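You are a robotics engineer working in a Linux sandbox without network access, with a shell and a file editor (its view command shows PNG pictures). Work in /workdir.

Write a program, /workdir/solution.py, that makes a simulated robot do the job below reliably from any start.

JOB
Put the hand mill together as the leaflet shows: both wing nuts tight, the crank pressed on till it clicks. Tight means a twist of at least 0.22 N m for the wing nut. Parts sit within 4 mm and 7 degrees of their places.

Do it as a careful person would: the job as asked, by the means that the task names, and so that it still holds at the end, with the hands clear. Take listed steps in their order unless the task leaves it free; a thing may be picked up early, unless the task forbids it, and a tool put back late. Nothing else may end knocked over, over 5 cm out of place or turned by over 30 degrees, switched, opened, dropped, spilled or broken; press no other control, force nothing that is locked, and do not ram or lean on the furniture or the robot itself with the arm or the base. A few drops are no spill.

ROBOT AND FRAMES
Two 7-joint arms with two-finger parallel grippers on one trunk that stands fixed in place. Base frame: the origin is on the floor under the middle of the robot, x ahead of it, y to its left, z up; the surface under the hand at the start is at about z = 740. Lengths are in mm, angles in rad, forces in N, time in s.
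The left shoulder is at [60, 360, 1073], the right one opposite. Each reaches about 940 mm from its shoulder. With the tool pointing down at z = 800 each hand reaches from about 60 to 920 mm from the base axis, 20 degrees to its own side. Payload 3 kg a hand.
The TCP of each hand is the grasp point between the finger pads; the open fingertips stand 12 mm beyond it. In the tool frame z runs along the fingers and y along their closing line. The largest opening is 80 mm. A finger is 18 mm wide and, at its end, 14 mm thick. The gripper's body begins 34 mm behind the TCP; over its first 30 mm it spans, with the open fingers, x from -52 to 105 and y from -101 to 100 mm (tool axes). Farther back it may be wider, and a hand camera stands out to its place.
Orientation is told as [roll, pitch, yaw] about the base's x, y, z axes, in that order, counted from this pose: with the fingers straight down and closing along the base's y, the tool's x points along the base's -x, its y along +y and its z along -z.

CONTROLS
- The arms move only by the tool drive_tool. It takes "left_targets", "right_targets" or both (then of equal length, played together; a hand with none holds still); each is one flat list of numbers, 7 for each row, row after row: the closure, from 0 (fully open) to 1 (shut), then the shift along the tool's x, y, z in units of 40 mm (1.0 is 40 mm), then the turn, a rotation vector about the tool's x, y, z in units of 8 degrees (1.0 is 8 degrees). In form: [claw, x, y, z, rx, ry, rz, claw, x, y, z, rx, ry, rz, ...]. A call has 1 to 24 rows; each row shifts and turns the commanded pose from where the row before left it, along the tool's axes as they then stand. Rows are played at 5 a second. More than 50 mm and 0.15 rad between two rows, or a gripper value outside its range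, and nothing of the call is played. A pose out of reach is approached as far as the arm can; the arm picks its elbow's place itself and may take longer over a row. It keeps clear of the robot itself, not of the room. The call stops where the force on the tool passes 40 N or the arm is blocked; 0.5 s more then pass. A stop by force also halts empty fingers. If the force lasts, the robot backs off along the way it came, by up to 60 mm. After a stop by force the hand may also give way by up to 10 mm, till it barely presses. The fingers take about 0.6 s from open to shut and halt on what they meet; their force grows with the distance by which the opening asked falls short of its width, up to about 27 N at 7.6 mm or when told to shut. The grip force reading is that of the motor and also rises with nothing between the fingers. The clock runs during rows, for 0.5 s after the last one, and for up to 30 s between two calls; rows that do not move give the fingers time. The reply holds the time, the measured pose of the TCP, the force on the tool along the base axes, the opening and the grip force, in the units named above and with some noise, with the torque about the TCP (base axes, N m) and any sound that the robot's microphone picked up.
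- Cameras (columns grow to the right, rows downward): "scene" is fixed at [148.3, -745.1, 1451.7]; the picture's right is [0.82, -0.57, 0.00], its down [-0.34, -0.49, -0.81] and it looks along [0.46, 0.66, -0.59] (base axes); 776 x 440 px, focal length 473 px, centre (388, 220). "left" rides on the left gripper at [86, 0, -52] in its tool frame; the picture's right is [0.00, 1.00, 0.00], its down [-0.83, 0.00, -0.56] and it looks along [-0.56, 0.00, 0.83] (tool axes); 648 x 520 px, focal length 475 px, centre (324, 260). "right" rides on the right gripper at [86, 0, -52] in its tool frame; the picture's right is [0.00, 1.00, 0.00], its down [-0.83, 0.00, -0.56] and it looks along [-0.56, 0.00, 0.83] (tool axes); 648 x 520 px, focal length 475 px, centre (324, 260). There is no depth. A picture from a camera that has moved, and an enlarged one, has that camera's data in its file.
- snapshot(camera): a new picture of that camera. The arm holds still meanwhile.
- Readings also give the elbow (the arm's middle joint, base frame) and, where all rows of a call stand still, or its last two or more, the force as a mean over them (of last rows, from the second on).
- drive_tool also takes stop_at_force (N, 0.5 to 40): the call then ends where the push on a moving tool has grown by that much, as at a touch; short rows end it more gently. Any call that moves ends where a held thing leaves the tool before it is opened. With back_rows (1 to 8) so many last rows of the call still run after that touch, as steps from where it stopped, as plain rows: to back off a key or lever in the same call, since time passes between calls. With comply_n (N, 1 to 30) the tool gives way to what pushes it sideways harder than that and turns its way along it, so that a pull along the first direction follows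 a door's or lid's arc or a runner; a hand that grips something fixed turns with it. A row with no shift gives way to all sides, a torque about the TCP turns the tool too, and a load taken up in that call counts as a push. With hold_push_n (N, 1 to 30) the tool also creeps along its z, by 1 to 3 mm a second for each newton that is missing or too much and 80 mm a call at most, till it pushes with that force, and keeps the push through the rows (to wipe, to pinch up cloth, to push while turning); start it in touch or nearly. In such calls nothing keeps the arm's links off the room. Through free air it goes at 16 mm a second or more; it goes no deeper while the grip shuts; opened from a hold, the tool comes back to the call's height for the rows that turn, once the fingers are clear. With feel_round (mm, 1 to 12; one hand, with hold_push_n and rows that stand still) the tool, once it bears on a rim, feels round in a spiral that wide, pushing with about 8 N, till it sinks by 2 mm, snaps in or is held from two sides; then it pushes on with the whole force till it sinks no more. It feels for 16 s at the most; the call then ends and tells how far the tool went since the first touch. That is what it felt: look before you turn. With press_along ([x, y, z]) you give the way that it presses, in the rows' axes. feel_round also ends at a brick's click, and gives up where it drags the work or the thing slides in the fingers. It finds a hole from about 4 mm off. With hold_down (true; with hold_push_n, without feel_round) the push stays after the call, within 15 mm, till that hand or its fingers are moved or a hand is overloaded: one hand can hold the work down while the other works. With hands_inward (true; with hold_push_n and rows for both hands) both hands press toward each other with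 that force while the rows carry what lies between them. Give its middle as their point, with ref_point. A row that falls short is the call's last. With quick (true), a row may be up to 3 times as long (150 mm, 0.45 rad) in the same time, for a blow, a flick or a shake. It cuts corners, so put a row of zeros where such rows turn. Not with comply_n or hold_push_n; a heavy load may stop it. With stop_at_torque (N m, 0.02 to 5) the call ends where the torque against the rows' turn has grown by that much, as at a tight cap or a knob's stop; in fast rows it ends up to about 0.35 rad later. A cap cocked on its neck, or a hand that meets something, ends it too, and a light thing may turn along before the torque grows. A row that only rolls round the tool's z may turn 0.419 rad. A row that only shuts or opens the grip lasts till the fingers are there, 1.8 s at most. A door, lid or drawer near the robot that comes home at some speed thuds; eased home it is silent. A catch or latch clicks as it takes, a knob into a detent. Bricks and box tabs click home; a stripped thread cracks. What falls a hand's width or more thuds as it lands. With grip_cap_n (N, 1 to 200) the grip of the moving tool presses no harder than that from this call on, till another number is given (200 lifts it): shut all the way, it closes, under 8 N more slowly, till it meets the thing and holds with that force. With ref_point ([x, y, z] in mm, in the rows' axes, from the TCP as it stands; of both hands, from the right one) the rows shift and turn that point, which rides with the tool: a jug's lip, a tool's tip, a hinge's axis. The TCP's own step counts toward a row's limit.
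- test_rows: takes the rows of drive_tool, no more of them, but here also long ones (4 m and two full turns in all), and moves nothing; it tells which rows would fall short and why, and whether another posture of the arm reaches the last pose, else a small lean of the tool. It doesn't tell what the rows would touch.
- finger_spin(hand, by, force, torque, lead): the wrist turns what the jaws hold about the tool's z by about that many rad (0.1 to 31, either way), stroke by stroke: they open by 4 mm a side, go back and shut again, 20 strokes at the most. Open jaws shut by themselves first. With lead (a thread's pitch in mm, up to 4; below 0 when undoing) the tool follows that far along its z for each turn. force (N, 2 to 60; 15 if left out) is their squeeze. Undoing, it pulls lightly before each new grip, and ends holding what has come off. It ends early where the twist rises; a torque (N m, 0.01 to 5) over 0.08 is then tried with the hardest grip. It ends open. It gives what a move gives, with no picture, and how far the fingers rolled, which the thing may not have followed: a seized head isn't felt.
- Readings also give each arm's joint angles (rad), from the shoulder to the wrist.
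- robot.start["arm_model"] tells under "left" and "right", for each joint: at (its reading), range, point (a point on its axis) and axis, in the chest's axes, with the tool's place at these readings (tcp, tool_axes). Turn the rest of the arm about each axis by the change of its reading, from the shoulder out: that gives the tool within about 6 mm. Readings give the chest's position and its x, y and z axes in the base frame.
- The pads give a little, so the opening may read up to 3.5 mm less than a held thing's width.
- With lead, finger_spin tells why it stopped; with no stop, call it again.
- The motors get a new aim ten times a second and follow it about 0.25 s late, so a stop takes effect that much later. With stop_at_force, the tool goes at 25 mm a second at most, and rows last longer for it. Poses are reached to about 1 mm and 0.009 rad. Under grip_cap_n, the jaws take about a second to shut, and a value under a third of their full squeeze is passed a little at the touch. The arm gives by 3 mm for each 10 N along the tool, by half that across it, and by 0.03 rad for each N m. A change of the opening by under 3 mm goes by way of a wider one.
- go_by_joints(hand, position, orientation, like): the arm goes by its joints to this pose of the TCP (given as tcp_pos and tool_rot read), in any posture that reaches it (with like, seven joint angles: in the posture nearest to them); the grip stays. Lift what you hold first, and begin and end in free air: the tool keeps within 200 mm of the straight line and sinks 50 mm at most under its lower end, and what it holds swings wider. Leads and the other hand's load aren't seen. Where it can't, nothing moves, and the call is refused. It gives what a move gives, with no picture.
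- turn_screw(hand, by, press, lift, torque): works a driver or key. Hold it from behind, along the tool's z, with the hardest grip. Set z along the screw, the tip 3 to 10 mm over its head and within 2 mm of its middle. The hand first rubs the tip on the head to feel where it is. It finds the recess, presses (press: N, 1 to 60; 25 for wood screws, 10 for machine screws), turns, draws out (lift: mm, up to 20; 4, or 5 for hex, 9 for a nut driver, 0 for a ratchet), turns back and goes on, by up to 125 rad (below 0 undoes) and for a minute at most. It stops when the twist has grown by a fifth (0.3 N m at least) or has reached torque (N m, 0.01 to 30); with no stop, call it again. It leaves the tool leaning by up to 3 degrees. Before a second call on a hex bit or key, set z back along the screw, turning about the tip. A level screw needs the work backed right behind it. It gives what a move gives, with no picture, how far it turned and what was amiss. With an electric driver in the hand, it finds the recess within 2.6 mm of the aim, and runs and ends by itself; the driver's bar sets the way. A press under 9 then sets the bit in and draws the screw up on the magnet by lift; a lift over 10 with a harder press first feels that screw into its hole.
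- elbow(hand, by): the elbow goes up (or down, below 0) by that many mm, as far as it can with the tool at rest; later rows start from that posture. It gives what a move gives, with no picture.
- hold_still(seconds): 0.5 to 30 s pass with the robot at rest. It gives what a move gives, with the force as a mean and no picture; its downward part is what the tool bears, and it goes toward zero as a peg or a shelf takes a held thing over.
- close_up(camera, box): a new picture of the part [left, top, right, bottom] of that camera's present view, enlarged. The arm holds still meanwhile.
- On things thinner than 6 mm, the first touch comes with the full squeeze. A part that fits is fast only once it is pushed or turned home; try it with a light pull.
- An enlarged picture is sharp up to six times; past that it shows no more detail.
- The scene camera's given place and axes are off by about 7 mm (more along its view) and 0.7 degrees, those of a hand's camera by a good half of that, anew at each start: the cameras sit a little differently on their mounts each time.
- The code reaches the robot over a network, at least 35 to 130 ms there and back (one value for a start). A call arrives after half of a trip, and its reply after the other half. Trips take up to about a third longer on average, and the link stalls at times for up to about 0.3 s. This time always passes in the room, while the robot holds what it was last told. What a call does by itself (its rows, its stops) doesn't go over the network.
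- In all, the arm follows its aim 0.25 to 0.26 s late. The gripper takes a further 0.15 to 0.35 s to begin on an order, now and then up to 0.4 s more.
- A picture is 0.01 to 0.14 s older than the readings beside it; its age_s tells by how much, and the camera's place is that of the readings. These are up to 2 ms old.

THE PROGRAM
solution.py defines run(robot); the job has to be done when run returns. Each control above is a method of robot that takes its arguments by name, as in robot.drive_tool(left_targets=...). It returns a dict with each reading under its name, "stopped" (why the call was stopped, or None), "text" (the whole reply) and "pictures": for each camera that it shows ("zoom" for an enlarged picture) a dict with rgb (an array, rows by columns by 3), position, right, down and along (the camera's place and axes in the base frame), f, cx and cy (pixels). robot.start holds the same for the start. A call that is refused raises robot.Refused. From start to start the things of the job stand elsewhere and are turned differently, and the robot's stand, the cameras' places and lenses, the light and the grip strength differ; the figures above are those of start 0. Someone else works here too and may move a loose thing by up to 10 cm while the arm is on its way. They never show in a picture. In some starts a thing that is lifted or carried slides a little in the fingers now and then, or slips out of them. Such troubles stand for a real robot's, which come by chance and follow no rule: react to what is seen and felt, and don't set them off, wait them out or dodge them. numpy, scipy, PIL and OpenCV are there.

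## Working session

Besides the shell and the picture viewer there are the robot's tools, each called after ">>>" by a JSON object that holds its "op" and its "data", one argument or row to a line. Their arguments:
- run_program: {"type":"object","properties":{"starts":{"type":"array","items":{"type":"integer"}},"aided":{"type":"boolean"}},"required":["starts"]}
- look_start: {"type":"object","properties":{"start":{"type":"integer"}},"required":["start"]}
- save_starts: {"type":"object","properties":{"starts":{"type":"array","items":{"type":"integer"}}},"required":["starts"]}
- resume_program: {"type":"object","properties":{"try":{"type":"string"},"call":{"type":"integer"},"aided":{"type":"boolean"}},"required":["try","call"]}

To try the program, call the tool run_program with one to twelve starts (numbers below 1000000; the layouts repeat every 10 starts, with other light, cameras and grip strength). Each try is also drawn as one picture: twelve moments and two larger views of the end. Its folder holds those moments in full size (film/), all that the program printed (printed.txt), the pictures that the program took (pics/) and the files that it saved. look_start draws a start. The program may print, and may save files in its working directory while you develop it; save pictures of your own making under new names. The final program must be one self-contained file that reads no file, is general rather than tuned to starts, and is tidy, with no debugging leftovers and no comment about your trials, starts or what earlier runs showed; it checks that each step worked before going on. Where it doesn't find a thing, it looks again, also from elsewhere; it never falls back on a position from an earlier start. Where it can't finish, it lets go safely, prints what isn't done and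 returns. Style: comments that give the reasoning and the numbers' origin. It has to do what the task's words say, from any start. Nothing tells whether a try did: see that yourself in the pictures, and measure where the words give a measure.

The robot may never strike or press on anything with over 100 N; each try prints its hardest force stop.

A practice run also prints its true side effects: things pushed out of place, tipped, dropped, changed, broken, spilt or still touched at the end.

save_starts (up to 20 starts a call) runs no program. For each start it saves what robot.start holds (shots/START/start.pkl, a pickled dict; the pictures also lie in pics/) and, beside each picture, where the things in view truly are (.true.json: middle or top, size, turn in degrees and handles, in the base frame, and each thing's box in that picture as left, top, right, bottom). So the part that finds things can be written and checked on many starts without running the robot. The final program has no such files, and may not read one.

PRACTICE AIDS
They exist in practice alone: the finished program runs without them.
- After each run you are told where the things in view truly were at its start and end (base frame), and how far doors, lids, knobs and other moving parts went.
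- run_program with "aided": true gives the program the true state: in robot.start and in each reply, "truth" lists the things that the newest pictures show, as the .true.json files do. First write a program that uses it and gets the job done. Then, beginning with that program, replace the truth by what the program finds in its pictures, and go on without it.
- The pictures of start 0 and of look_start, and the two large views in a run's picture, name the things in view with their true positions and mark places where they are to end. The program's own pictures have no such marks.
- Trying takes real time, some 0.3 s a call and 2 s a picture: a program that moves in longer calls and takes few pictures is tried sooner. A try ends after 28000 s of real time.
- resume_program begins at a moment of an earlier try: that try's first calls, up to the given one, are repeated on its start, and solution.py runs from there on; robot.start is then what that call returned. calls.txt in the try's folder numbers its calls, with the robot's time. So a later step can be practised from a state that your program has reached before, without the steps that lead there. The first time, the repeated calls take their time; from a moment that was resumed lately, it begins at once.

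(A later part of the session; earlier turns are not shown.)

```bash
cd /workdir; wc -l src/*.py; awk '/== DONE bridge/{f=1} f' runs/044_start78/log.txt | grep -v "reach:\|pick wing nut False\|examine wing nut False s0\| saw \| touch\|put down" | cut -c1-165 | tail -60
```

```text
  105 src/10_geom.py
  133 src/20_shape.py
  119 src/25_parts.py
  224 src/27_grips.py
  151 src/30_arm.py
  270 src/40_vision.py
   85 src/50_room.py
  377 src/60_bench.py
  305 src/70_job.py
 1769 total
Trying again: the wing nut lies where it cannot be gripped.
Trying again: the wing nut lies where it cannot be gripped.
Trying again: the wing nut lies where it cannot be gripped.
Trying again: the wing nut lies where it cannot be gripped.
[ 783 #581] #### UNRECOVERED the wing nut lies where it cannot be gripped
[ 806 #596] pick wing nut True 14.4 0
[ 806 #596] #### in hub grip after 23 s
[ 806 #600] LET SLIP wing nut [732.4, 61.5, 811.3] 0.0
[ 812 #600] LOST wing nut [731.5  58.6 808.9] [([768.0, 37.0, 747.0], 90, -121.0), ([517.0, 6.0, 746.0], 112, -27.0)]
dev: the wing nut slipped out of the fingers
[ 827 #610] examine wing nut True s1.73 e0.71  [768.4  36.9 746.4] tilt 89  err[ 0.4 -0.1 -0.6] tilt90 [72, 73, 74]
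     [ 857 #627] STOP stopped in row 1 (left hand): the held thing left the tool; the commanded pose is now the measured one [] [ 0.2 -0.2  0.1] [772.6  38.1 762.7] 
[ 858 #627]    shut True lean [30.5  0.3] h 6.6 F [ 0.2 -0.2  0.1] 0.0 want 27.1 cost 8.3
[ 861 #629] LOST wing nut [767.6  37.2 746.6] [([751.0, 11.0, 747.0], 90, -129.0), ([517.0, 6.0, 746.0], 112, -27.0)]
Trying again: the fingers did not get hold of the wing nut.
[ 881 #640] examine wing nut True s1.67 e0.71  [751.6  10.8 746.6] tilt 89  err[ 0.6 -0.2 -0.4] tilt90 [76, 77, 78]
[ 908 #655]    shut True lean [  0.4 -25. ] h 5.2 F [0.5 1.2 7.3] 9.8 want 21.1 cost 10.3
[ 909 #656] pick wing nut True 9.8 1
[ 909 #657]  held wing nut e0.79 e0.79  slide [ 6.4 -4.3  6.1] [ 39.2  56.9 -63. ] rel [  28.7   54.6 -124.6] [ 2050.3  1010.6 -1441.2]  err[-11.9   1.3  -2.7] tilt9
[ 926 #660]  held wing nut e0.72 e0.83  slide [ 2.3 -4.5  4.9] [ 42.8  62.7 -48.5] rel [ 10.9 125.1 -95.1] [1377.  1475.4 -964.6]  err[-9.1 -7.6  0.8] tilt86 [81]
[ 958 #688]    shut True lean [  0.2 -25.3] h 1.1 F [0.7 0.6 0.1] 33.8 want 32.6 cost 4.4
[ 960 #689] pick wing nut True 33.8 1
[ 960 #690]  held wing nut e0.86  slide [ 2.  -0.7  0.8] [ 0.5 11.7 24.4] rel [  23.8  132.5 -115.5] [1339.9 1508.  -929.9]  err[0.8 0.3 0.4] tilt89 [84]
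     [ 966 #693] STOP stopped in row 10 (left hand): the held thing left the tool; the commanded pose is now the measured one [] [-0.9  0.  -0.4] [739.8  97.6 812.6]
[ 969 #693] LOST wing nut [741.7  92.7 805. ] [([786.0, 96.0, 747.0], 90, 103.0), ([517.0, 6.0, 746.0], 112, -27.0)]
Trying again: the wing nut slipped out of the fingers.
[ 989 #707] examine wing nut True s1.72 e0.69  [786.8  95.5 745.9] tilt 89  err[ 0.8 -0.5 -1.1] tilt90 [85, 86, 87]
[1014 #724]    shut True lean [-0.5 -0.4] h 1.1 F [ 0.1  0.1 -0.8] 33.9 want 34.7 cost 5.7
[1015 #725] pick wing nut True 33.9 1
[1015 #726]  held wing nut e0.85  slide [ 1.3  0.1 -0.4] [ 12.6  21.  -23.3] rel [  64.4  127.7 -114.2] [  843.2  1051.  -1144.8]  err[-0.8 -0.7 -0.5] tilt90 [89]
[1026 #730]  held wing nut e0.87  slide [ 1.  -0.5 -0.5] [10.8 17.5 -5.3] rel [ 59.8 132.1 -98.8] [ 1405.1 -1018.1 -1922. ]  err[ 0.2  0.3 -0.4] tilt36 [90]
[1064 #753] pick wing nut True 14.1 0
[1064 #753] #### in hub grip after 252 s
     [1064 #755] STOP stopped in row 12 (left hand): the held thing left the tool; the commanded pose is now the measured one [] [0.2 0.8 0.2] [757.2  78.8 796.3] 0.
[1064 #757] LET SLIP wing nut [744.8, 79.1, 798.5] 0.1
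[1070 #757] LOST wing nut [744.5  78.  795.6] [([767.0, 49.0, 746.0], 115, -3.0), ([517.0, 6.0, 746.0], 112, -27.0)]
dev: the wing nut slipped out of the fingers
[1087 #767] examine wing nut True s1.68 e0.70  [768.1  48.9 745.6] tilt 117  err[ 1.1 -0.1 -0.4] tilt115 [92, 93, 94]
[1111 #784]    shut True lean [  0.4 -25.3] h 0.4 F [-0.3  0.1 -1. ] 35.1 want 35.5 cost 13.2
[1113 #785] pick wing nut True 35.1 1
[1113 #786]  held wing nut e0.88  slide [ 1.   2.3 -0.3] [ 3.2 25.5 61.3] rel [  57.8   96.2 -110.3] [-1991.8  -345.2  1957.1]  err[ 0.6 -2.2  0.2] tilt115 [96]
[1131 #789]  held wing nut e0.87  slide [ 3.1  1.7 -0.8] [ 9.7 10.2 76.2] rel [ 31.2 123.5 -95.3] [-1338.4   884.    843.4]  err[ 0.3 -0.6 -0.3] tilt114 [97]
[1163 #813]    shut True lean [ -0.6 -54.8] h -0.5 F [ 0.  -0.7  0.5] 34.9 want 35.5 cost 4.2
[1165 #814] pick wing nut True 34.9 1
[1165 #815]  held wing nut e0.87  slide [ 1.8 -1.1  0.1] [20.8 39.6 49.3] rel [  21.9  126.7 -111.3] [-1362.2   934.7   854.9]  err[0.9 0.5 0.1] tilt114 [99]
[1171 #818]  held wing nut e0.87  slide [ 1.4 -1.3 -0.4] [27.7 45.3 63.8] rel [ 21.  130.8 -97.7] [ 1598.4  -956.4 -1510.8]  err[ 0.2  0.2 -0.7] tilt29 [100]
[1201 #841] pick wing nut True 14.1 0
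[1201 #841] #### in hub grip after 131 s
     [1205 #844] STOP None ['heard: thud'] [0.  0.1 0.6] [708.4   4.8 876.3] 26.0
[1208 #845] LET SLIP [708.    1.5 875.9]
[1208 #845] LOST wing nut [708.    1.5 875.9] [([701.0, -5.0, 746.0], 115, -17.0), ([517.0, 6.0, 746.0], 112, -27.0)]
[1228 #857] examine wing nut True s1.66 e0.68  [702.2  -5.3 745.7] tilt 116  err[ 1.2 -0.3 -0.3] tilt115 [102, 103, 104]
[1260 #878]    shut True lean [  0.3 -55. ] h 0.0 F [-0.3 -0.2  0.1] 34.9 want 35.5 cost 4.2
[1262 #879] pick wing nut True 34.9 1
[1262 #880]  held wing nut e0.86  slide [1.7 1.8 1. ] [-10.7 -82.5  52.6] rel [  -6.9   30.6 -110.6] [ -74.9 1563.5 -565.5]  err[ 0.5  0.1 -0.3] tilt114 [106]
[1271 #884]  held wing nut e0.87  slide [1.6 0.1 0.5] [-11.1 -85.7  58.7] rel [-55.2 128.3 -97.5] [ 1165.6 -1670.8 -2109. ]  err[ 0.2  1.3 -1.6] tilt28 [107]
[1302 #908] pick wing nut True 13.9 0
[1302 #908] #### in hub grip after 91 s
[1304 #911]  held wing nut e0.88  slide [-0.6 -0.4 -0.7] [-2.1  7.5 -2.1] rel [ -60.2  125.9 -105. ] [  678.9 -1795.  -1798.1]  err[ 0.3 -0.6  0.1] tilt0 [109]
Not done: wing nut, wing nut, crank, hopper
```

```bash
cd /workdir; awk '/== DONE bridge/{f=1} f' runs/044_start70/log.txt | grep -v "reach:\|pick wing nut False\|examine wing nut False s0\| saw \| touch\|put down" | cut -c1-165 | tail -70
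```

```text
[ 694 #523] #### in hub grip after 124 s
[ 694 #527] LET SLIP wing nut [577.8, 21.0, 800.6] 0.0
[ 700 #527] LOST wing nut [576.7  19.1 797.7] [([842.0, 361.0, 751.0], 0, -107.0), ([586.0, -13.0, 746.0], 115, -18.0)]
dev: the wing nut slipped out of the fingers
[ 712 #537] examine wing nut True s1.71 e0.73  [584.9 -12.5 746.5] tilt 114  err[-1.1  0.5  0.5] tilt115 [63, 64, 65]
[ 736 #553]    shut True lean [ -0.  -24.6] h 0.6 F [-0.1  0.2 -0.4] 35.2 want 35.4 cost 12.9
[ 737 #554] pick wing nut True 35.2 1
[ 737 #555]  held wing nut e0.88  slide [1.5 2.2 0.3] [  0.3 -13.1   0.7] rel [   0.2   85.2 -111.3] [-1906.2  -105.5  1812.3]  err[-0.9 -0.8 -0.1] tilt115 [67]
[ 759 #559]  held wing nut e0.87  slide [1.5 0.9 1. ] [ 3.9 -3.3 -7.6] rel [ 30.4 122.  -93.7] [-1198.1  1077.6   637.3]  err[0.1 1.1 0.4] tilt115 [68]
[ 794 #585]    shut True lean [  0.2 -55. ] h 0.6 F [ 1.7 -0.1 -0.4] 35.2 want 35.4 cost 4.2
[ 795 #586] pick wing nut True 35.2 1
[ 795 #587]  held wing nut e0.87  slide [ 2.6  0.  -0.4] [ 0.4 17.5 44.2] rel [  18.   123.2 -112.9] [-1211.1  1077.6   650.5]  err[-0.3 -0.8  0.3] tilt115 [70]
[ 800 #590]  held wing nut e0.86  slide [ 2.4 -0.5 -0.8] [ 3.3 18.8 46. ] rel [ 24.  128.5 -98.4] [ 1250.4 -1687.2 -2043.6]  err[ 1.1  0.1 -0.6] tilt29 [71]
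[ 827 #611] pick wing nut True 14.5 0
[ 827 #611] #### in hub grip after 128 s
     [ 833 #615] STOP None ['heard: thud'] [-0.3 -0.5  0.5] [590.8   7.8 873.9] 24.1
[ 833 #616] LET SLIP wing nut [590.8, 7.8, 874.0] 0.1
[ 837 #616] LOST wing nut [590.4   5.5 873.2] [([842.0, 361.0, 751.0], 0, -107.0), ([584.0, 77.0, 747.0], 90, 142.0)]
dev: the wing nut slipped out of the fingers
[ 852 #626] examine wing nut True s1.73 e0.73  [583.5  76.6 747. ] tilt 90  err[-0.5 -0.4 -0. ] tilt90 [73, 74, 75]
[ 870 #641]    shut True lean [ -0.  -25.5] h 0.3 F [ 0.1  0.2 -0.5] 33.9 want 34.7 cost 4.4
[ 872 #642] pick wing nut True 33.9 1
[ 872 #643]  held wing nut e0.83 e0.87  slide [ 1.9 -1.4 -1.1] [-0.1 24.3 -7.3] rel [   1.1  166.9 -114.2] [-1535.6   518.9  2068.9]  err[ 0.4  0.6 -0.7] tilt90 [77]
[ 877 #646]  held wing nut e0.80 e0.88  slide [ 0.5 -2.3 -1.4] [ 7.  31.  -3.3] rel [  23.8  169.8 -100.3] [  860.5 -1844.8 -2240.9]  err[ 0.5  0.2 -0.9] tilt22 [78]
[ 908 #672] pick wing nut True 14.6 0
[ 908 #672] #### in hub grip after 71 s
[ 908 #676] LET SLIP wing nut [584.1, -18.8, 845.8] 0.0
[ 914 #676] LOST wing nut [583.8 -22.  844.1] [([842.0, 361.0, 751.0], 0, -107.0), ([547.0, -43.0, 747.0], 90, 5.0)]
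dev: the wing nut slipped out of the fingers
[ 928 #686] examine wing nut True s1.65 e0.70  [546.1 -42.2 746.9] tilt 89  err[-0.9  0.8 -0.1] tilt90 [80, 81, 82]
[ 954 #703]    shut True lean [-0.8 49.9] h 1.2 F [-0.7  0.2  0.3] 14.9 want 21.2 cost 10.3
[ 955 #704] pick wing nut True 14.8 1
[ 955 #705]  held wing nut e0.76 e0.76  slide [ 4.1 -2.8  2.4] [ 19.6 138.8 -60.5] rel [ -52.7   55.  -119.7] [ 2641.9   145.3 -1670.4]  err[-1.9  7.6 -3.7] tilt88 [
[ 973 #708]  held wing nut e0.76 e0.74  slide [ 5.6 -6.1  1.5] [ 109.9  369.3 -164.1] rel [ 18.7 178.7 -99.6] [-2677.   -132.2  1505.7]  err[-2.2 10.4 -6.1] tilt86 [
[ 988 #719] no wing nut s0.36 86
[ 988 #719] LOST wing nut [609.5  80.3 747.7] [([842.0, 361.0, 751.0], 0, -107.0), ([650.0, 58.0, 747.0], 90, 74.0)]
[1004 #729] examine wing nut True s1.71 e0.72  [649.5  58.3 747.8] tilt 90  err[-0.5  0.3  0.8] tilt90 [87, 88, 89]
[1030 #744]    shut True lean [  0.  -24.8] h 0.8 F [ 0.  -0.2  0.9] 34.0 want 34.6 cost 4.5
     [1030 #745] STOP stopped in row 4 (left hand): the held thing left the tool; the commanded pose is now the measured one [] [0.6 0.1 0.2] [657.3  58.3 765.3] 0.0
[1031 #745] LOST wing nut [653.5  59.5 757.9] [([842.0, 361.0, 751.0], 0, -107.0), ([650.0, 71.0, 747.0], 97, 88.0)]
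Trying again: the wing nut slipped out of the fingers.
[1050 #756] examine wing nut True s1.73 e0.71  [648.7  71.3 747.5] tilt 92  err[-0.3 -0.7  0.5] tilt90 [91, 92, 93]
[1072 #770]    shut True lean [ -0.2 -24.9] h 0.6 F [-0.5 -0.3  0. ] 33.9 want 34.7 cost 4.5
[1074 #771] pick wing nut True 33.9 1
[1074 #772]  held wing nut e0.86  slide [ 1.5 -0.3 -0.7] [-12.2  22.   36.1] rel [  54.7  157.5 -113.3] [  993.    967.3 -1363.7]  err[0.8 0.5 0.2] tilt90 [95]
     [1074 #774] STOP stopped in row 13 (left hand): the held thing left the tool; the commanded pose is now the measured one [] [0.1 0.2 0. ] [664.7  73.7 813.2] 0.
[1078 #774] LOST wing nut [660.1  71.2 806.7] [([842.0, 361.0, 751.0], 0, -107.0), ([631.0, 66.0, 747.0], 90, 49.0)]
Trying again: the wing nut slipped out of the fingers.
[1098 #788] examine wing nut True s1.71 e0.73  [631.3  65.8 747. ] tilt 90  err[ 0.3 -0.2  0. ] tilt90 [96, 97, 98]
[1114 #799]    shut True lean [  0.5 -25.5] h 0.8 F [0.3 0.4 0.3] 33.9 want 34.7 cost 4.4
[1115 #800] pick wing nut True 33.9 1
[1115 #801]  held wing nut e0.81 e0.87  slide [ 2.1  0.4 -0.7] [-8.6  6.8  7.2] rel [  46.3  146.5 -115.3] [-558.4 1180.4  770.3]  err[-0.2  0.3  0.3] tilt90 [100]
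[1121 #804]  held wing nut e0.88  slide [ 1.6 -0.6 -0.9] [ 3.1 13.8 12. ] rel [ 23.4 168.2 -98.6] [  831.4 -1856.5 -2250.1]  err[ 1.3  0.7 -0.2] tilt22 [101]
[1154 #832] pick wing nut True 14.2 0
[1154 #832] #### in hub grip after 240 s
     [1161 #836] STOP None ['heard: thud, thud, thud, thud'] [-0.4  0.1 -0.1] [579.  -42.9 875.5] 26.2
[1164 #837] LET SLIP [578.9 -46.1 876.6]
[1164 #837] LOST wing nut [578.9 -46.1 876.6] [([842.0, 361.0, 751.0], 0, -107.0), ([929.0, -164.0, 6.0], 115, -16.0)]
[1228 #879] examine wing nut False s1.01 e0.76  [112, 113, 114]
Trying again: the wing nut is not to be seen.
[1333 #954] examine wing nut True s1.02 e0.69  [892.3 248.8 748.8] tilt 50  err[  50.3 -112.2   -2.2] tilt0 [133, 134, 135]
Trying again: the wing nut lies where it cannot be gripped.
Trying again: the wing nut lies where it cannot be gripped.
Trying again: the wing nut lies where it cannot be gripped.
Trying again: the wing nut lies where it cannot be gripped.
[1352 #982] #### UNRECOVERED the wing nut lies where it cannot be gripped
[1374 #1001] pick wing nut True 14.2 0
[1374 #1001] #### in hub grip after 21 s
[1375 #1004]  held wing nut e0.88  slide [ 0.8 -0.4 -0.1] [-6.5  0.2 -2.6] rel [ 135.9  445.7 -106.6] [1534.7 -235.5 -236.5]  err[1.1 0.5 0. ] tilt0 [137]
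Not done: wing nut, wing nut, crank, hopper
```

```bash
cd /workdir; cat src/10_geom.py src/20_shape.py src/25_parts.py
```

```text
import contextlib
import copy
import functools
import itertools
import re

import cv2
import numpy as np
from scipy.spatial import cKDTree
from scipy.spatial.transform import Rotation

# ----------------------------------------------------------------------------
# Geometry.  Millimetres and radians; a pose is a 4 x 4 matrix.
# ----------------------------------------------------------------------------
X, Y, Z = np.eye(3)
ORIGIN = np.zeros(3)
FINGERS_DOWN = np.diag([-1.0, 1.0, -1.0])  # the tool's axes at roll, pitch, yaw 0


def vec(*numbers):
    return np.array(numbers, float)


def norm(v):
    return float(np.linalg.norm(v))


def unit(v):
    v = np.asarray(v, float)
    return v / np.maximum(np.linalg.norm(v, axis=-1, keepdims=True), 1e-12)


def turn(rotvec):
    return Rotation.from_rotvec(np.array(rotvec, float)).as_matrix()


def turn_vector(matrix):
    return Rotation.from_matrix(matrix).as_rotvec()


def pose(place=ORIGIN, axes=np.eye(3)):
    T = np.eye(4)
    T[:3, :3], T[:3, 3] = axes, place
    return T


def squared_up(T):
    """T without the rounding errors that pile up in its axes."""
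    return pose(T[:3, 3], turn(turn_vector(T[:3, :3])))


def inverse(T):
    return pose(-T[:3, :3].T @ T[:3, 3], T[:3, :3].T)


def apply(T, points):
    return np.asarray(points, float) @ T[:3, :3].T + T[:3, 3]


def shifted(T, by):
    return pose(T[:3, 3] + by, T[:3, :3])


def backed(tool, by):
    """The tool drawn back along its fingers."""
    return shifted(tool, -by * tool[:3, 2])


def rolled(T, angle):
    """T turned about its own y, which is the axis of the mill and of every part."""
    return T @ pose(ORIGIN, turn(Y * angle))


def distance(A, B):
    return norm(A[:3, 3] - B[:3, 3])


def turn_between(A, B):
    return norm(turn_vector(A[:3, :3].T @ B[:3, :3]))


def angle_between(a, b):
    return float(np.arctan2(norm(np.cross(a, b)), np.dot(a, b)))


def tilt_of(T):
    """How far a part's axis is from upright."""
    return angle_between(T[:3, 1], Z)


def nudge(six):
    """The pose that shifts by six[:3] and turns by six[3:]."""
    return pose(six[:3], turn(six[3:]))


def axes_from(z, x):
    """Right-handed axes with this z and with x as near to the given one as can be."""
    z = unit(z)
    x = unit(np.asarray(x, float) - z * np.dot(x, z))
    return np.column_stack([x, np.cross(z, x), z])


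def wrap(angle, period=2 * np.pi):
    return (angle + period / 2) % period - period / 2


# ----------------------------------------------------------------------------
# Shapes: turned solids and slabs, with the edges that they show to a camera.
# ----------------------------------------------------------------------------
def circle(origin, frame, radius, height, count):
    angle = np.arange(count) * 2 * np.pi / count
    return origin + np.column_stack([radius * np.cos(angle), radius * np.sin(angle), 0 * angle + height]) @ frame.T


class Shape:
    def __init__(self, colour="grey"):
        self.cones, self.rings, self.slabs, self.lines = [], [], [], []
        self.lumps = []  # (colour, corners) of convex pieces, for silhouettes
        self.skin = np.zeros((0, 3))  # points on the surface, for clearances
        self.colour = colour

    def paint(self, colour):
        """Sets the colour of the pieces that are added next."""
        self.colour = colour
        return self

    def middle(self):
        return (self.skin.min(0) + self.skin.max(0)) / 2

    def size(self):
        return 2 * np.linalg.norm(self.skin - self.middle, axis=1).max()

    def cover(self, points):
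        """Adds skin points; of those that share a 5 mm cell, one is enough."""
        points = np.vstack([self.skin, points])
        self.skin = points[np.unique(np.round(points / 5), axis=0, return_index=True)[1]]

    def turned(self, origin, axis, profile, edges=True):
        """Adds a solid of revolution; profile: (radius, height), anticlockwise round the material."""
        origin, axis, profile = vec(*origin), vec(*axis), np.array(profile, float)
        frame = axes_from(axis, X if abs(axis[0]) < 0.9 else Y)
        steps = np.diff(profile, axis=0)
        normals = unit(np.column_stack([steps[:, 1], -steps[:, 0]]))
        for a, b, normal in zip(profile, profile[1:], normals):
            self.cones.append((origin, frame, a, b, normal, edges))
            if normal[0] > 0:
                self.lumps.append((self.colour, np.vstack([circle(origin, frame, *end, 16) for end in (a, b)])))
            self.cover(np.vstack([circle(origin, frame, r, h, int(r) + 6)
                                  for r, h in np.linspace(a, b, int(norm(b - a) / 6) + 2)]))
        closed = np.allclose(profile[0], profile[-1])
        for i in range(0 if closed else 1, len(normals)):
            # A bend of under 30 degrees shows no crease.
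            if edges and profile[i, 0] > 0 and normals[i - 1] @ normals[i] < 0.87:
                self.rings.append((origin, frame, profile[i], unit(normals[i - 1] + normals[i])))
        return self

    def rod(self, origin, axis, radius, start, end, bore=0.0, edges=True):
        profile = [(bore, start), (radius, start), (radius, end), (bore, end)]
        return self.turned(origin, axis, profile + profile[:1] if bore else profile, edges)

    def slab(self, corners, thickness, edges=True):
        """Adds a convex polygon, given by its corners, drawn out to both sides."""
        corners = np.array(corners, float)
        sides = np.roll(corners, -1, axis=0) - corners
        face = unit(np.cross(sides[0], sides[1]))
        outs, half = unit(np.cross(sides, face)), face * thickness / 2
        normals = np.vstack([outs, face, -face])
        spots = np.vstack([corners, corners[0] + half, corners[0] - half])
        self.slabs.append((normals, (normals * spots).sum(1)))
        self.lumps.append((self.colour, np.vstack([corners - half, corners + half])))
        step = max(5, np.abs(sides).max() / 20)
        rim = np.vstack([np.linspace(c, c + s, int(norm(s) / step) + 2) for c, s in zip(corners, sides)])
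        inward = np.linspace(rim, corners.mean(0), int(np.abs(sides).max() / step / 2) + 1).reshape(-1, 3)
        self.cover(np.vstack([inward - half, inward + half]))
        for i, corner in enumerate(corners if edges else ()):
            self.lines.append((corner - half, corner + half, unit(outs[i - 1] + outs[i])))
            for s in (-1, 1):
                self.lines.append((corner + s * half, corner + sides[i] + s * half, unit(outs[i] + s * face)))
        return self

    def box(self, low, high, edges=True):
        (x0, y0, z0), (x1, y1, z1) = low, high
        z = (z0 + z1) / 2
        return self.slab([(x0, y0, z), (x1, y0, z), (x1, y1, z), (x0, y1, z)], abs(z1 - z0), edges)

    def outline(self, eye, spacing):
        """Points on the creases and on the outlines seen from eye: place, tangent, outward way."""
        parts, lines = [], list(self.lines)
        for origin, frame, (r, h), out in self.rings:
            radial = circle(np.zeros(3), frame, 1, 0, max(12, int(2 * np.pi * r / spacing)))
            parts.append((origin + r * radial + h * frame[:, 2], np.cross(frame[:, 2], radial),
                          out[0] * radial + out[1] * frame[:, 2]))
        for origin, frame, a, b, normal, edges in self.cones:
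            if not edges or normal[0] < 0.3:
                continue
            e = (eye - origin) @ frame
            grazing = (a[0] - normal[1] * (e[2] - a[1]) / normal[0]) / max(np.hypot(*e[:2]), 1e-6)
            for side in (-1, 1) if abs(grazing) < 1 else ():
                angle = np.arctan2(e[1], e[0]) + side * np.arccos(grazing)
                radial = frame @ vec(np.cos(angle), np.sin(angle), 0)
                lines.append((*(origin + r * radial + h * frame[:, 2] for r, h in (a, b)),
                              normal[0] * radial + normal[1] * frame[:, 2]))
        for a, b, out in lines:
            count = int(norm(b - a) / spacing)
            if count:
                share = (np.arange(count)[:, None] + 0.5) / count
                parts.append((a + share * (b - a), np.tile(unit(b - a), (count, 1)),
                              np.tile(out, (count, 1))))
        return [np.vstack(column) for column in zip(*parts)]

    def hides(self, points, eye):
        """Which of the points have some of this shape between them and the eye."""
        hidden = np.zeros(len(points), bool)
        rays = eye - points
        with np.errstate(all="ignore"):
            for origin, frame, a, b, _, _ in self.cones:
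                p, d = (points - origin) @ frame, rays @ frame
                if abs(a[1] - b[1]) < 1e-6:
                    t = (a[1] - p[:, 2]) / d[:, 2]
                    r = np.hypot(p[:, 0] + t * d[:, 0], p[:, 1] + t * d[:, 1])
                    hidden |= (t > 0) & (t < 1) & ((r - a[0]) * (r - b[0]) <= 0)
                    continue
                slope = (b[0] - a[0]) / (b[1] - a[1])
                r, dr = a[0] + slope * (p[:, 2] - a[1]), slope * d[:, 2]
                qa = d[:, 0] ** 2 + d[:, 1] ** 2 - dr ** 2
                qb = p[:, 0] * d[:, 0] + p[:, 1] * d[:, 1] - r * dr
                root = np.sqrt(qb ** 2 - qa * (p[:, 0] ** 2 + p[:, 1] ** 2 - r ** 2))
                for t in ((-qb - root) / qa, (-qb + root) / qa):
                    h = p[:, 2] + t * d[:, 2]
                    hidden |= (t > 0) & (t < 1) & ((h - a[1]) * (h - b[1]) <= 0)
            for normals, offsets in self.slabs:
                rate = rays @ normals.T
                t = (offsets - points @ normals.T) / rate
                enter, leave = np.where(rate < 0, t, -np.inf).max(1), np.where(rate >= 0, t, np.inf).min(1)
                hidden |= (enter < leave) & (leave > 0) & (enter < 1)
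        return hidden


# ----------------------------------------------------------------------------
# The mill and its parts.  Sizes were measured in enlarged pictures.
# The mill's frame lies in the middle of its flange: y along the studs, z up.
# A part's frame has y along its axis; it goes on towards -y.
# ----------------------------------------------------------------------------
AXIS_HEIGHT = 140  # of the mill's axis over the table
STUD_X = 60
NECK_Y, NECK_TOP = -48, 52.2
UPRIGHT = turn(X * np.pi / 2)  # stands a part's axis on end


def mill_shape():
    shape = Shape().turned(ORIGIN, Y, [
        (7.3, -109.8), (15, -109.8), (15, -91.4), (26, -91.4), (26, -6), (45.8, -6), (45.8, 0),
        (19, 0), (19, -85), (7.3, -85), (7.3, -109.8)])
    shape.rod((0, NECK_Y, 0), Z, 23, 5, NECK_TOP, bore=17.3)
    for side in (-1, 1):
        shape.rod((side * STUD_X, 0, 0), Y, 3, -2, 59)
        shape.box((side * 40, -8, -11), (side * 72, -0.3, 11), edges=False)
    shape.turned((0, -39, 0), Z, [(32, -129), (18, -105), (15, -70), (19, -20)], edges=False)
    return shape.box((-45, -84, -AXIS_HEIGHT), (45, 6, -129), edges=False)


def auger_shape():
    shape = Shape().turned(ORIGIN, Y, [
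        (0, 0), (3.3, 0), (5.5, 2.2), (5.5, 17.3), (6.9, 19.3), (6.9, 47), (13.9, 47), (13.9, 50), (0, 50)])
    shape.rod(ORIGIN, Y, 17, 53, 127, edges=False)  # stands for the helix, whose turn is not known
    return shape.turned(ORIGIN, Y, [(0, 127), (18, 127), (18, 130), (7.9, 130), (7.9, 163.7), (5.6, 166), (0, 166)])


def eared_shape():
    shape = Shape().rod(ORIGIN, Y, 45, -3.5, 3.5, bore=20)
    for side in (-1, 1):
        shape.rod((side * STUD_X, 0, 0), Y, 10.6, -3.5, 3.5, bore=3.5)
        shape.box((side * 40, -3.4, -6), (side * 55, 3.4, 6), edges=False)
    return shape


def hubbed_shape():
    shape = Shape().rod(ORIGIN, Y, 44, 0, 7, bore=8.4).paint("brass")
    return shape.turned(ORIGIN, Y, [(16, 7), (16, 28), (8.4, 28), (8.4, 7)])


def bridge_shape():
    shape = Shape("red").box((-55, 31, -9), (55, 37.9, 9)).rod(ORIGIN, Y, 9, 37, 42)
    for side in (-1, 1):
        shape.rod((side * STUD_X, 0, 0), Y, 10, 0, 38, bore=3.4)
    return shape


def nut_shape():
    shape = Shape("brass").rod(ORIGIN, Y, 7.5, 0, 9.5, bore=3.3)
    for side in (-1, 1):
        wing = [(5.1, 0.5), (17.7, 9.5), (17.7, 21), (11, 21), (5.1, 9.5)]
        shape.slab([(0, y, side * r) for r, y in wing], 3.3)
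    return shape


def crank_shape():
    shape = Shape().turned(ORIGIN, Y, [(0, 18), (5.8, 18), (5.8, 0), (13.2, 0), (13.2, 19), (10.3, 22), (0, 22)])
    shape.box((10, 6, -5), (98, 15, 5)).paint("wood")
    return shape.turned((95, 0, 0), Y, [(0, 15), (8.8, 15), (12.2, 29.5), (12.2, 75), (8.8, 85), (0, 85)])


def hopper_shape():
    return Shape().turned(ORIGIN, Y, [
        (14.3, 0), (16.8, 0), (16.8, 22), (54, 77.5), (54, 85), (50.4, 85), (50.4, 76), (14.3, 19), (14.3, 0)])


def leaflet_shape():
    shape = Shape().slab([(0, -211, 0), (0, 211, 0), (151, 211, 261), (151, -211, 261)], 3)
    return shape.box((0, -211, 0), (170, 211, 2), edges=False)


def hand_boxes(opening):
    """The hand as boxes (low, high) in its tool frame: pads, fingers, body, camera, wrist."""
    gap = opening / 2
    boxes = [((-9.5, gap, -12), (9.5, gap + 14.5, 12)), ((-11, gap, -34), (11, gap + 26, -12))]
    boxes += [((x0, -y1, z0), (x1, -y0, z1)) for (x0, y0, z0), (x1, y1, z1) in boxes]
    boxes += [((-26, -101, -64), (26, 101, -35)), ((-34, -102, -105), (34, 102, -64)), ((-53, -22, -84), (0, 22, -41)),
              ((68, -20, -78), (92, 20, -41)), ((92, -20, -78), (106, 20, -52)), ((30, -10, -102), (80, 10, -58)),
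              ((-46, -100, -150), (46, 100, -105)), ((-60, -60, -260), (60, 60, -150))]
    return np.array(boxes, float)


def hand_shape(opening, fingers_only=False):
    shape = Shape()
    for low, high in hand_boxes(opening)[:4 if fingers_only else None]:
        shape.box(low, high, edges=False)
    return shape


class Thing:
    """Something on the table.  Its rests are the poses it can lie in, each with the period of
    its looks as it is turned about the vertical."""

    def __init__(self, name, shape, *rests):
        self.name, self.shape, self.rests = name, shape, rests
        self.pose = None

    @property
    def middle(self):
        return apply(self.pose, self.shape.middle)

    @property
    def bottom(self):
        return apply(self.pose, self.shape.skin)[:, 2].min()

    def at(self, T):
        """A copy at another pose."""
        other = copy.copy(self)
        other.pose = T
        return other


def resting(height, axes=np.eye(3), period=2 * np.pi):
    return pose(Z * height, axes), period
```

```bash
cd /workdir; cat src/27_grips.py src/30_arm.py
```

```text
# ----------------------------------------------------------------------------
# How each part lies, is gripped and goes on.
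# ----------------------------------------------------------------------------
class Grip:
    """The tool's pose in a part's frame, with the opening to come with and the width to be met.
    The part is mounted turned by roll about its axis; with no roll the grip only serves to move it."""

    def __init__(self, place, along, camera, opening, width, cost=0.0, roll=0.0):
        self.pose = pose(place, axes_from(along, camera))
        self.opening, self.width, self.cost, self.roll = opening, width, cost, roll


def leaning(angle, towards=-Y, down=-Z):
    return np.cos(angle) * down + np.sin(angle) * towards


def rolls(count, period=2 * np.pi):
    return [rolled(np.eye(4), angle) for angle in np.arange(count) * period / count]


BOTH = (-1, 1)


class Part(Thing):
    """A loose part.  Along its axis, counted from its home, it meets the mill at entry and is brought
    on to release (a stop up to leeway short of that will do), where the jaws open by slack.
    push is where its back is pushed home from there: (y, z, opening)."""
    side, push = "left", None
    twins = rolls(2)  # the turns that make no difference to it
    seats = rolls(1)  # the ways that it can sit on the mill
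    falls = ()  # the further rests that it can come to when it falls
    watch = vec(0, 55, 0), np.pi / 2, 0.65, 350  # the other hand's view: target, heading, dip, reach
    hover = 70  # from this far back the grip's place is in the middle of the hand camera's picture
    seen = 0.55  # share of its edges that must be met on the mill
    force = 5  # ends the sliding on; a good fit takes 1 to 2 N

    def __init__(self, name, shape, home, grips, *rests):
        super().__init__(name, shape, *rests)
        itself = Room([self.at(np.eye(4))], -np.inf)
        self.home, self.grips = home, [grip for grip in grips if itself.gap(grip.pose, grip.opening) > 0.5]
        self.on_mill = self.done = False
        self.last_seen = self.taken_from = None

    def ways_to_grip(self, to_mount):
        """Grips, each with that one of the part's like poses to which it belongs."""
        return [(grip, self.pose @ twin) for grip in self.grips for twin in self.twins
                if grip.roll is not None or not to_mount]

    def lifted(self, tool):
        """Straight up, which clears the rack's slots."""
        return shifted(tool, Z * 25)

    def to_set_down(self, hold, lay):
        """How it is to be turned when it is set down: as it lay before."""
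        return lay

    def settled(self, T):
        """The pose that it comes to when it is let go at T."""
        return T

    def lost(self):
        self.last_seen, self.pose, self.on_mill = self.at(self.pose), None, False


class Auger(Part):
    twins, entry, release, leeway, slack, push, force = rolls(24), 132, 30, 12, 14, (166, 0, 0), 8

    def __init__(self):
        # Held at its last flight, so that most of it is in the housing when the fingers get there.
        grips = [Grip((0, 118, 0), leaning(lean), Y, 60, 36, abs(lean - 0.35)) for lean in (0.2, 0.35, 0.5)]
        grips += [Grip((0, y, 1), leaning(lean), way * Y, 55, 35, 1, None)
                  for y in (70, 110) for lean in (-0.8, -0.4, 0, 0.4, 0.8) for way in BOTH]
        super().__init__("auger", auger_shape(), pose((0, -132, 0)), grips, resting(18))


def in_rack(height):
    return resting(height, turn(-Z * 0.5), 1.0)


def face_pinch(y, spot, lean, way, opening):
    """A grip on a plate's faces, that far round from its top.  The hand has to lean to stretch
    to the rack, but the farther the spot is from the top, the more the plate is apt to swing."""
    return Grip((34 + 4 * spot) * leaning(spot, -X, Z) + Y * y, leaning(lean, X), way * X, opening, 7,
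                spot - 0.3 + abs(lean - 0.7), 0 if way < 0 else None)


class EaredPlate(Part):
    # It is let go early, as the finger behind it needs room.
    entry, release, leeway, slack, push = 59.5, 36, 8, 8, (3.5, 0, 44)
    twins = [T @ pose(ORIGIN, turn(Z * flip)) for T in rolls(2) for flip in (0, np.pi)]
    falls = resting(45, turn(Y * 0.61)), resting(3.5, UPRIGHT, np.pi)  # on its rim and an ear, or flat

    def __init__(self):
        grips = [face_pinch(0, spot, lean, way, 35) for way in BOTH
                 for spot, lean in ((0.3, 0.7), (0.3, 0.3), (0.3, -0.1), (0.95, 0.55), (0.95, 1.2))]
        for spot, lean in itertools.product((0, -0.5, 0.5, -1, 1), (0, -0.45, -0.75, 0.5)):  # between bore and rim
            out, round_ = turn(Y * spot) @ Z, turn(Y * spot) @ X
            grips.append(Grip(31.4 * out + 10 * Y, leaning(lean, round_, -Y), round_, 36, 27, 1, None if lean else np.pi))
        super().__init__("eared plate", eared_shape(), pose((0, 3.5, 0)), grips, in_rack(47.4))


class HubbedPlate(Part):
    twins, entry, release, leeway, slack, push = rolls(24), 27, 16.5, 2.5, 5, (28, 11, 0)
    falls = resting(28, UPRIGHT.T, 0.1), resting(0, UPRIGHT, 0.1), resting(44)  # on its hub, face or rim

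    def __init__(self):
        grips = [face_pinch(3.5, 0.3, 0.7, way, 25) for way in BOTH]
        grips += [Grip((0, 23, 0), leaning(lean, Z, -Y), Z, 50, 32, 1, None if lean else 0) for lean in (0, -0.5, 0.55)]
        super().__init__("hubbed plate", hubbed_shape(), pose((0, 7, 0)), grips, in_rack(46.4))


class Bridge(Part):
    # The far boss has a long lever on the fingers, hence the low force.
    entry, release, leeway, slack, push, force = 52.5, 8, 20, 8, (42, 0, 0), 4

    def __init__(self):
        # By a boss: behind the bar there is no room for a finger on the mill.
        grips = [Grip((side * STUD_X, 17, 5), leaning(lean), Y, 40, 19, lean + 0.2 * side)
                 for side in BOTH for lean in (0.17, 0.35, 0.5)]
        grips += [Grip((side * STUD_X, 19, 6), leaning(lean), way * Y, 36, 19, 1, None)
                  for side in BOTH for way in BOTH for lean in (-0.8, -0.5, 0, 0.5, 0.8)]
        grips += [Grip((x, 34.5, 6), leaning(lean, X), way * X, 30, 7, 1, None)
                  for x in (-30, 30) for way in BOTH for lean in (-0.8, -0.5, 0, 0.5, 0.8)]
        super().__init__("bridge", bridge_shape(), pose((0, 7, 0)), grips, resting(10))


class WingNut(Part):
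    # It slides on till the thread begins, 6.5 mm from its seat; the thread's pitch is 1 mm.
    entry, release, leeway, slack, hover, force = 14.5, 3.5, 4.5, 13, 45, 4
    thread, seats = 6.5, rolls(6, np.pi)
    seen = 0.7  # a bare stud and the bridge's boss alone meet up to 0.6 of its edges
    span = 48  # the opening that lets the fingers pass its wings
    # On its hub's side, where it can roll till a wing touches; on both wings' sides or tips; leaning on one wing.
    falls = (*(resting(7.5, turn(Y * roll)) for roll in (1.23, 1.57, 1.91)),
             resting(10.9, turn(-X * 0.47) @ turn(Y * np.pi / 2)), resting(21, UPRIGHT.T, np.pi),
             resting(5, turn(X * 0.85)))

    def __init__(self, side):
        by_the_hub = Grip((0, 14, 0), -Y, Z, 30, 14)  # with the wings between the fingers
        super().__init__("wing nut", nut_shape(), pose((side * STUD_X, 45, 0)), [by_the_hub], resting(0, UPRIGHT, np.pi))
        self.watch = vec(side * STUD_X, 60, 0), np.pi / 2, 0.8, 330

    def ways_to_grip(self, to_mount):
        return super().ways_to_grip(to_mount) + [(grip, self.pose) for grip in (() if to_mount else self.grips_all_round())]

    def grips_all_round(self):
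        """It is small enough to be taken from any side, as it must be from under the mill.  As a last
        resort the hand stops short, with its camera down at the table, and the fingers' very ends take it."""
        fallen = tilt_of(self.pose) > 0.3
        skin, heading = apply(self.pose, self.shape.skin), np.arctan2(self.pose[1, 2], self.pose[0, 2])
        stances = [*itertools.product((-0.55, -0.25, 0, 0.25, 0.5, 0.85), (0, -0.3, 0.3), [0]),
                   *itertools.product([-0.55], [0], (4, 9, 14, 19, 24))]
        for yaw, (lean, aside, short) in itertools.product(heading + np.arange(24) * np.pi / 12, stances):
            level = turn(Z * yaw)
            axes = level @ turn(Y * lean) @ turn(X * aside) @ FINGERS_DOWN
            place = vec(*self.middle[:2], self.bottom + 15 + bool(short)) - short * level[:, 0]
            if fallen and not short:
                # The pads' lowest edge goes to the wings, one of which may lie flat on the table.
                spot = vec(*apply(self.pose, (0, 15, 0))[:2], self.bottom + 0.5 + 20 * abs(aside))
                place = spot - axes @ vec(np.clip(-14 * lean, -7, 7), 0, 12)
            x, y, z = ((skin - place) @ axes).T
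            met = y[(np.abs(x) < 8.5) & (z < 11)] if short else y
            if len(met) < 4:
                continue
            middle = (met.min() + met.max()) / 2
            tool = inverse(self.pose) @ pose(place + middle * axes[:, 1], axes)
            # Gripped askew, it turns as the fingers shut; that is harmless only round its hub.
            hub, *others = np.abs(self.pose[:3, :3].T @ level[:, 1])
            cost = 1 + min(5 * (1 - hub), 20 * (1 - max(others))) + 3 * abs(aside) + short / 3
            if fallen:
                left = tilt_of(self.pose if short else self.to_set_down(inverse(tool), self.pose))
                cost += 6 * (max(left, 0.4) + abs(aside))
            yield Grip(tool[:3, 3], tool[:3, 2], tool[:3, 0], 2 * np.abs(y - middle).max() + 13, np.ptp(met), cost, None)

    def lifted(self, tool):
        """Back along the fingers, as the mill may be right over them."""
        return backed(tool, 20)

    def to_set_down(self, hold, lay):
        """As upright as the table lets the hand lean it, if that tips it over to a better rest."""
        lean = np.clip(np.arctan2(hold[0, 1], -hold[2, 1]), -0.64, 0.95)
        stood = pose(ORIGIN, turn(Y * lean) @ FINGERS_DOWN) @ hold
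        return stood if self.tilt_at_rest(stood) < tilt_of(lay) - 0.55 else lay

    def tilt_at_rest(self, T):
        """Its weight, 9 mm up over a hub of radius 7.5, rights it from a tilt of up to 0.65.
        Else it comes to lie on its hub's side, or on its wings' sides or tips."""
        return 0 if tilt_of(T) < 0.65 else min((np.pi / 2, 2.04, np.pi), key=lambda tilt: abs(tilt - tilt_of(T)))

    def settled(self, T):
        tipping = unit(np.cross(T[:3, 1], Z)) * (tilt_of(T) - self.tilt_at_rest(T))
        tipped = pose(T[:3, 3], turn(tipping) @ T[:3, :3])
        return shifted(tipped, Z * (self.at(T).bottom - self.at(tipped).bottom))


class Crank(Part):
    # Its catch takes at 5 to 10 N.  The arm, the pads and the auger give way, so it is sent well past its home.
    side, twins, entry, release, leeway, slack, force = "right", rolls(1), 18, -10, 16, 16, 14
    watch = vec(20, -140, 0), -0.84, 0.84, 380
    seats = rolls(24)

    def __init__(self):
        # By the handle, whichever side is up.  The lean keeps the hand off the crank's arm when that hangs down.
        grips = [Grip((95, 58, 4 * up), leaning(0.42, down=-up * Z), Y, 45, 23.5, 0, roll)
                 for up, roll in ((1, 0), (-1, np.pi))]
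        grips += [Grip((x, 10.5, 3 * up), leaning(lean, X, -up * Z), way * X, 35, 9, 1, None)
                  for x in (45, 65) for up in BOTH for way in BOTH for lean in (-0.8, -0.4, 0, 0.4, 0.8)]
        super().__init__("crank", crank_shape(), pose((0, -114, 0), turn(Z * np.pi)), grips,
                         resting(12.7), resting(12.7, turn(Y * np.pi)))


class Hopper(Part):
    side, twins, entry, release, leeway, slack = "right", rolls(24), 25.5, 0, 8, 17
    watch = vec(0, NECK_Y, 60), -0.97, 0.65, 330
    seats = [np.eye(4), *(T @ pose((0, 0, -4), turn(X * 0.5)) for T in rolls(8))]  # home, or caught askew in the neck
    falls = resting(15.1, turn(X * 0.447)),  # on its side

    def __init__(self):
        # Its mouth is wider than the jaws, so it is pinched at the rim; on its side, also by the spout.
        grips = [Grip((0, 88, 52), -Y, -way * X, 20, 3.2, 0.2 * (way < 0)) for way in (1, -1)]
        grips += [Grip((0, 8, 6), leaning(lean, Y), way * Y, 50, 33.6, 1, None) for lean, way in ((0.1, -1), (0.45, 1))]
        grips += [Grip((0, 90, 52), leaning(side * 0.6, X, -Y), way * X, 20, 3.2, 2, None) for side in BOTH for way in BOTH]
        super().__init__("hopper", hopper_shape(), pose((0, NECK_Y, 26.5), UPRIGHT), grips, resting(0, UPRIGHT, 0.1))

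# ----------------------------------------------------------------------------
# The arms.
# ----------------------------------------------------------------------------
EMPTY = 1.5  # jaws shut on nothing read under this; the thinnest grip, on the hopper's rim, reads 3
GENTLE = 5  # N of grip; under 8 the jaws also close slowly
REACH = 719  # from the shoulder to the wrist at most, by the arm's model


class Setback(Exception):
    """A step did not work out; it may be tried again."""


def swing_and_twist(axes, middle):
    """Splits tool axes into a lean away from straight down and a yaw within pi of middle."""
    lean = np.cross(-Z, axes[:, 2])
    lean = unit(lean) * np.arctan2(norm(lean), -axes[2, 2])
    flat = turn(-lean) @ axes @ FINGERS_DOWN
    return lean, middle + wrap(np.arctan2(flat[1, 0], flat[0, 0]) - middle)


def hand_axes(lean, yaw):
    return turn(lean) @ turn(Z * yaw) @ FINGERS_DOWN


class Arm:
    def __init__(self, robot, side, readings):
        self.robot, self.side, self.readings = robot, side, readings
        self.sign = 1 if side == "left" else -1
        self.easy_yaw = -1.1 * self.sign  # the last joint's range reaches 2.6 rad to both sides of it
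        self.shoulder = readings["chest position"] + vec(*readings["arm_model"][side]["point"][0]) @ readings["chest axes"]
        self.camera = Camera(readings["pictures"][side])
        self.closure = 1 - min(self.opening, 80) / 80
        self.held = self.grip = self.hold = None  # a part, the grip on it, its pose in the tool frame
        self.heard = ""

    def reading(self, name):
        return np.array(self.readings[f"{self.side}_{name}"], float)

    @property
    def tool(self):
        axes = Rotation.from_euler("xyz", self.reading("tool_rot")).as_matrix() @ FINGERS_DOWN
        return pose(self.reading("tcp_pos"), axes)

    @property
    def opening(self):
        return float(self.reading("opening"))

    def carrying(self, T):
        """The tool's pose that has the held part at T."""
        return T @ inverse(self.hold)

    def wrist(self, tool):
        """The wrist's bend lies 207 mm behind the TCP and 88 mm to the side where the arm comes from."""
        return apply(pose(backed(tool, 207)[:3, 3], axes_from(tool[:3, 2], self.shoulder - tool[:3, 3])), X * 88)

    def stretch(self, tool):
        return norm(self.wrist(tool) - self.shoulder)

    def forearm(self, tool):
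        """The middles of balls that cover the wrist's housing, which bulges to one side, and the
        forearm.  That is taken to point at the shoulder; with the elbow up it is higher."""
        wrist = self.wrist(tool)
        aside, back = unit(np.cross(wrist - tool[:3, 3], tool[:3, 2])), unit(self.shoulder - wrist)
        return wrist + np.array([(0, 0), (75, 0), (75, 100), (60, 170), (0, 260)]) @ [aside, back]

    def strain(self, tool):
        """How awkward a pose is: by its lean, the last joint's range and the stretch."""
        lean, yaw = swing_and_twist(tool[:3, :3], self.easy_yaw)
        return norm(lean) / 2 + 3 * max(abs(yaw - self.easy_yaw) - 2.4, 0) + max(self.stretch(tool) - 690, 0) / 20

    def numbers(self, poses):
        steps = [inverse(a) @ b for a, b in zip(poses, poses[1:])]
        return [float(n) for step in steps
                for n in (self.closure, *step[:3, 3] / 40, *turn_vector(step[:3, :3]) / np.radians(8))]

    def follow(self, poses, **options):
        """Plays one row for each pose; False if it was stopped on the way."""
        numbers = self.numbers([self.tool, *poses])
        for first in range(0, len(numbers), 24 * 7):
            reply = self.robot.drive_tool(**{f"{self.side}_targets": numbers[first:first + 24 * 7]}, **options)
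            self.readings.update(reply)
            self.heard += " ".join(re.findall("heard: .*", reply["text"]))
            if self.held:
                self.held.pose = self.tool @ self.hold
                if self.opening < EMPTY or "left the tool" in (reply["stopped"] or ""):
                    part, self.held = self.held, None
                    part.lost()
                    raise Setback(f"the {part.name} slipped out of the fingers")
            if reply["stopped"]:
                return False
        return True

    def path(self, goals, step):
        """Poses along straight lines through the goals.  Lean and yaw are blended each by itself:
        the shortest turn between two poses can lead through the wrist's stretched position."""
        poses = []
        for start, goal in zip([self.tool, *goals], goals):
            (lean0, yaw0), (lean1, yaw1) = (swing_and_twist(T[:3, :3], self.easy_yaw) for T in (start, goal))
            if abs(wrap(yaw1 - yaw0)) < 0.6:
                yaw1 = yaw0 + wrap(yaw1 - yaw0)
            way = goal[:3, 3] - start[:3, 3]
            if not norm(way) < 2000:
                raise Setback("a goal lies far beyond the arm's reach")
            count = int(np.ceil(max(norm(way) / step, np.hypot(norm(lean1 - lean0), yaw1 - yaw0) / 0.11) - 1e-6))
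            poses += [pose(start[:3, 3] + s * way, hand_axes(lean0 + s * (lean1 - lean0), yaw0 + s * (yaw1 - yaw0)))
                      for s in np.arange(1, count + 1) / max(count, 1)]
        return poses

    def reaches(self, poses):
        some = poses[::-int(np.ceil(len(poses) / 24))][::-1]
        reply = self.robot.test_rows(**{f"{self.side}_targets": self.numbers([self.tool, *some])})
        return "every row is in reach" in reply["text"]

    def move(self, *goals, step=15, **options):
        return self.follow(self.path(goals, step), **options)

    def settle(self, goal, near=0.4):
        """The arm lands about 1 mm and 0.005 rad off its aim, so the rest is made up by the reading."""
        for _ in range(5):
            error = inverse(self.tool) @ goal
            shift, twist = error[:3, 3], turn_vector(error[:3, :3])
            better = self.tool @ nudge(np.r_[0.8 * shift, 0.7 * twist * (norm(twist) > 0.004)])
            if (norm(shift) < near and norm(twist) < 0.006) or not self.move(better, step=5, stop_at_force=6):
                break

    def jaws(self, opening, **options):
        self.closure = 1 - opening / 80
        self.follow([self.tool], **options)

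    def shut(self):
        """Gently at first, so that a thing that lies askew is turned and not flicked away.  False if
        that lifts the hand: then a finger has ridden up on the thing."""
        self.jaws(0, grip_cap_n=GENTLE)
        if self.reading("force")[2] > 3.5:
            return False
        self.jaws(0, grip_cap_n=200)
        return True

    def force(self):
        """The force on the tool, as a mean over three rows at rest."""
        self.follow([self.tool] * 3)
        return self.reading("force")

    def twist(self, axis):
        """The torque on the tool about an axis; one reading is noisy by 0.025 N m."""
        torques = [self.reading("torque") @ axis]
        for _ in range(3):
            self.follow([self.tool])
            torques.append(self.reading("torque") @ axis)
        return float(np.mean(torques))
```

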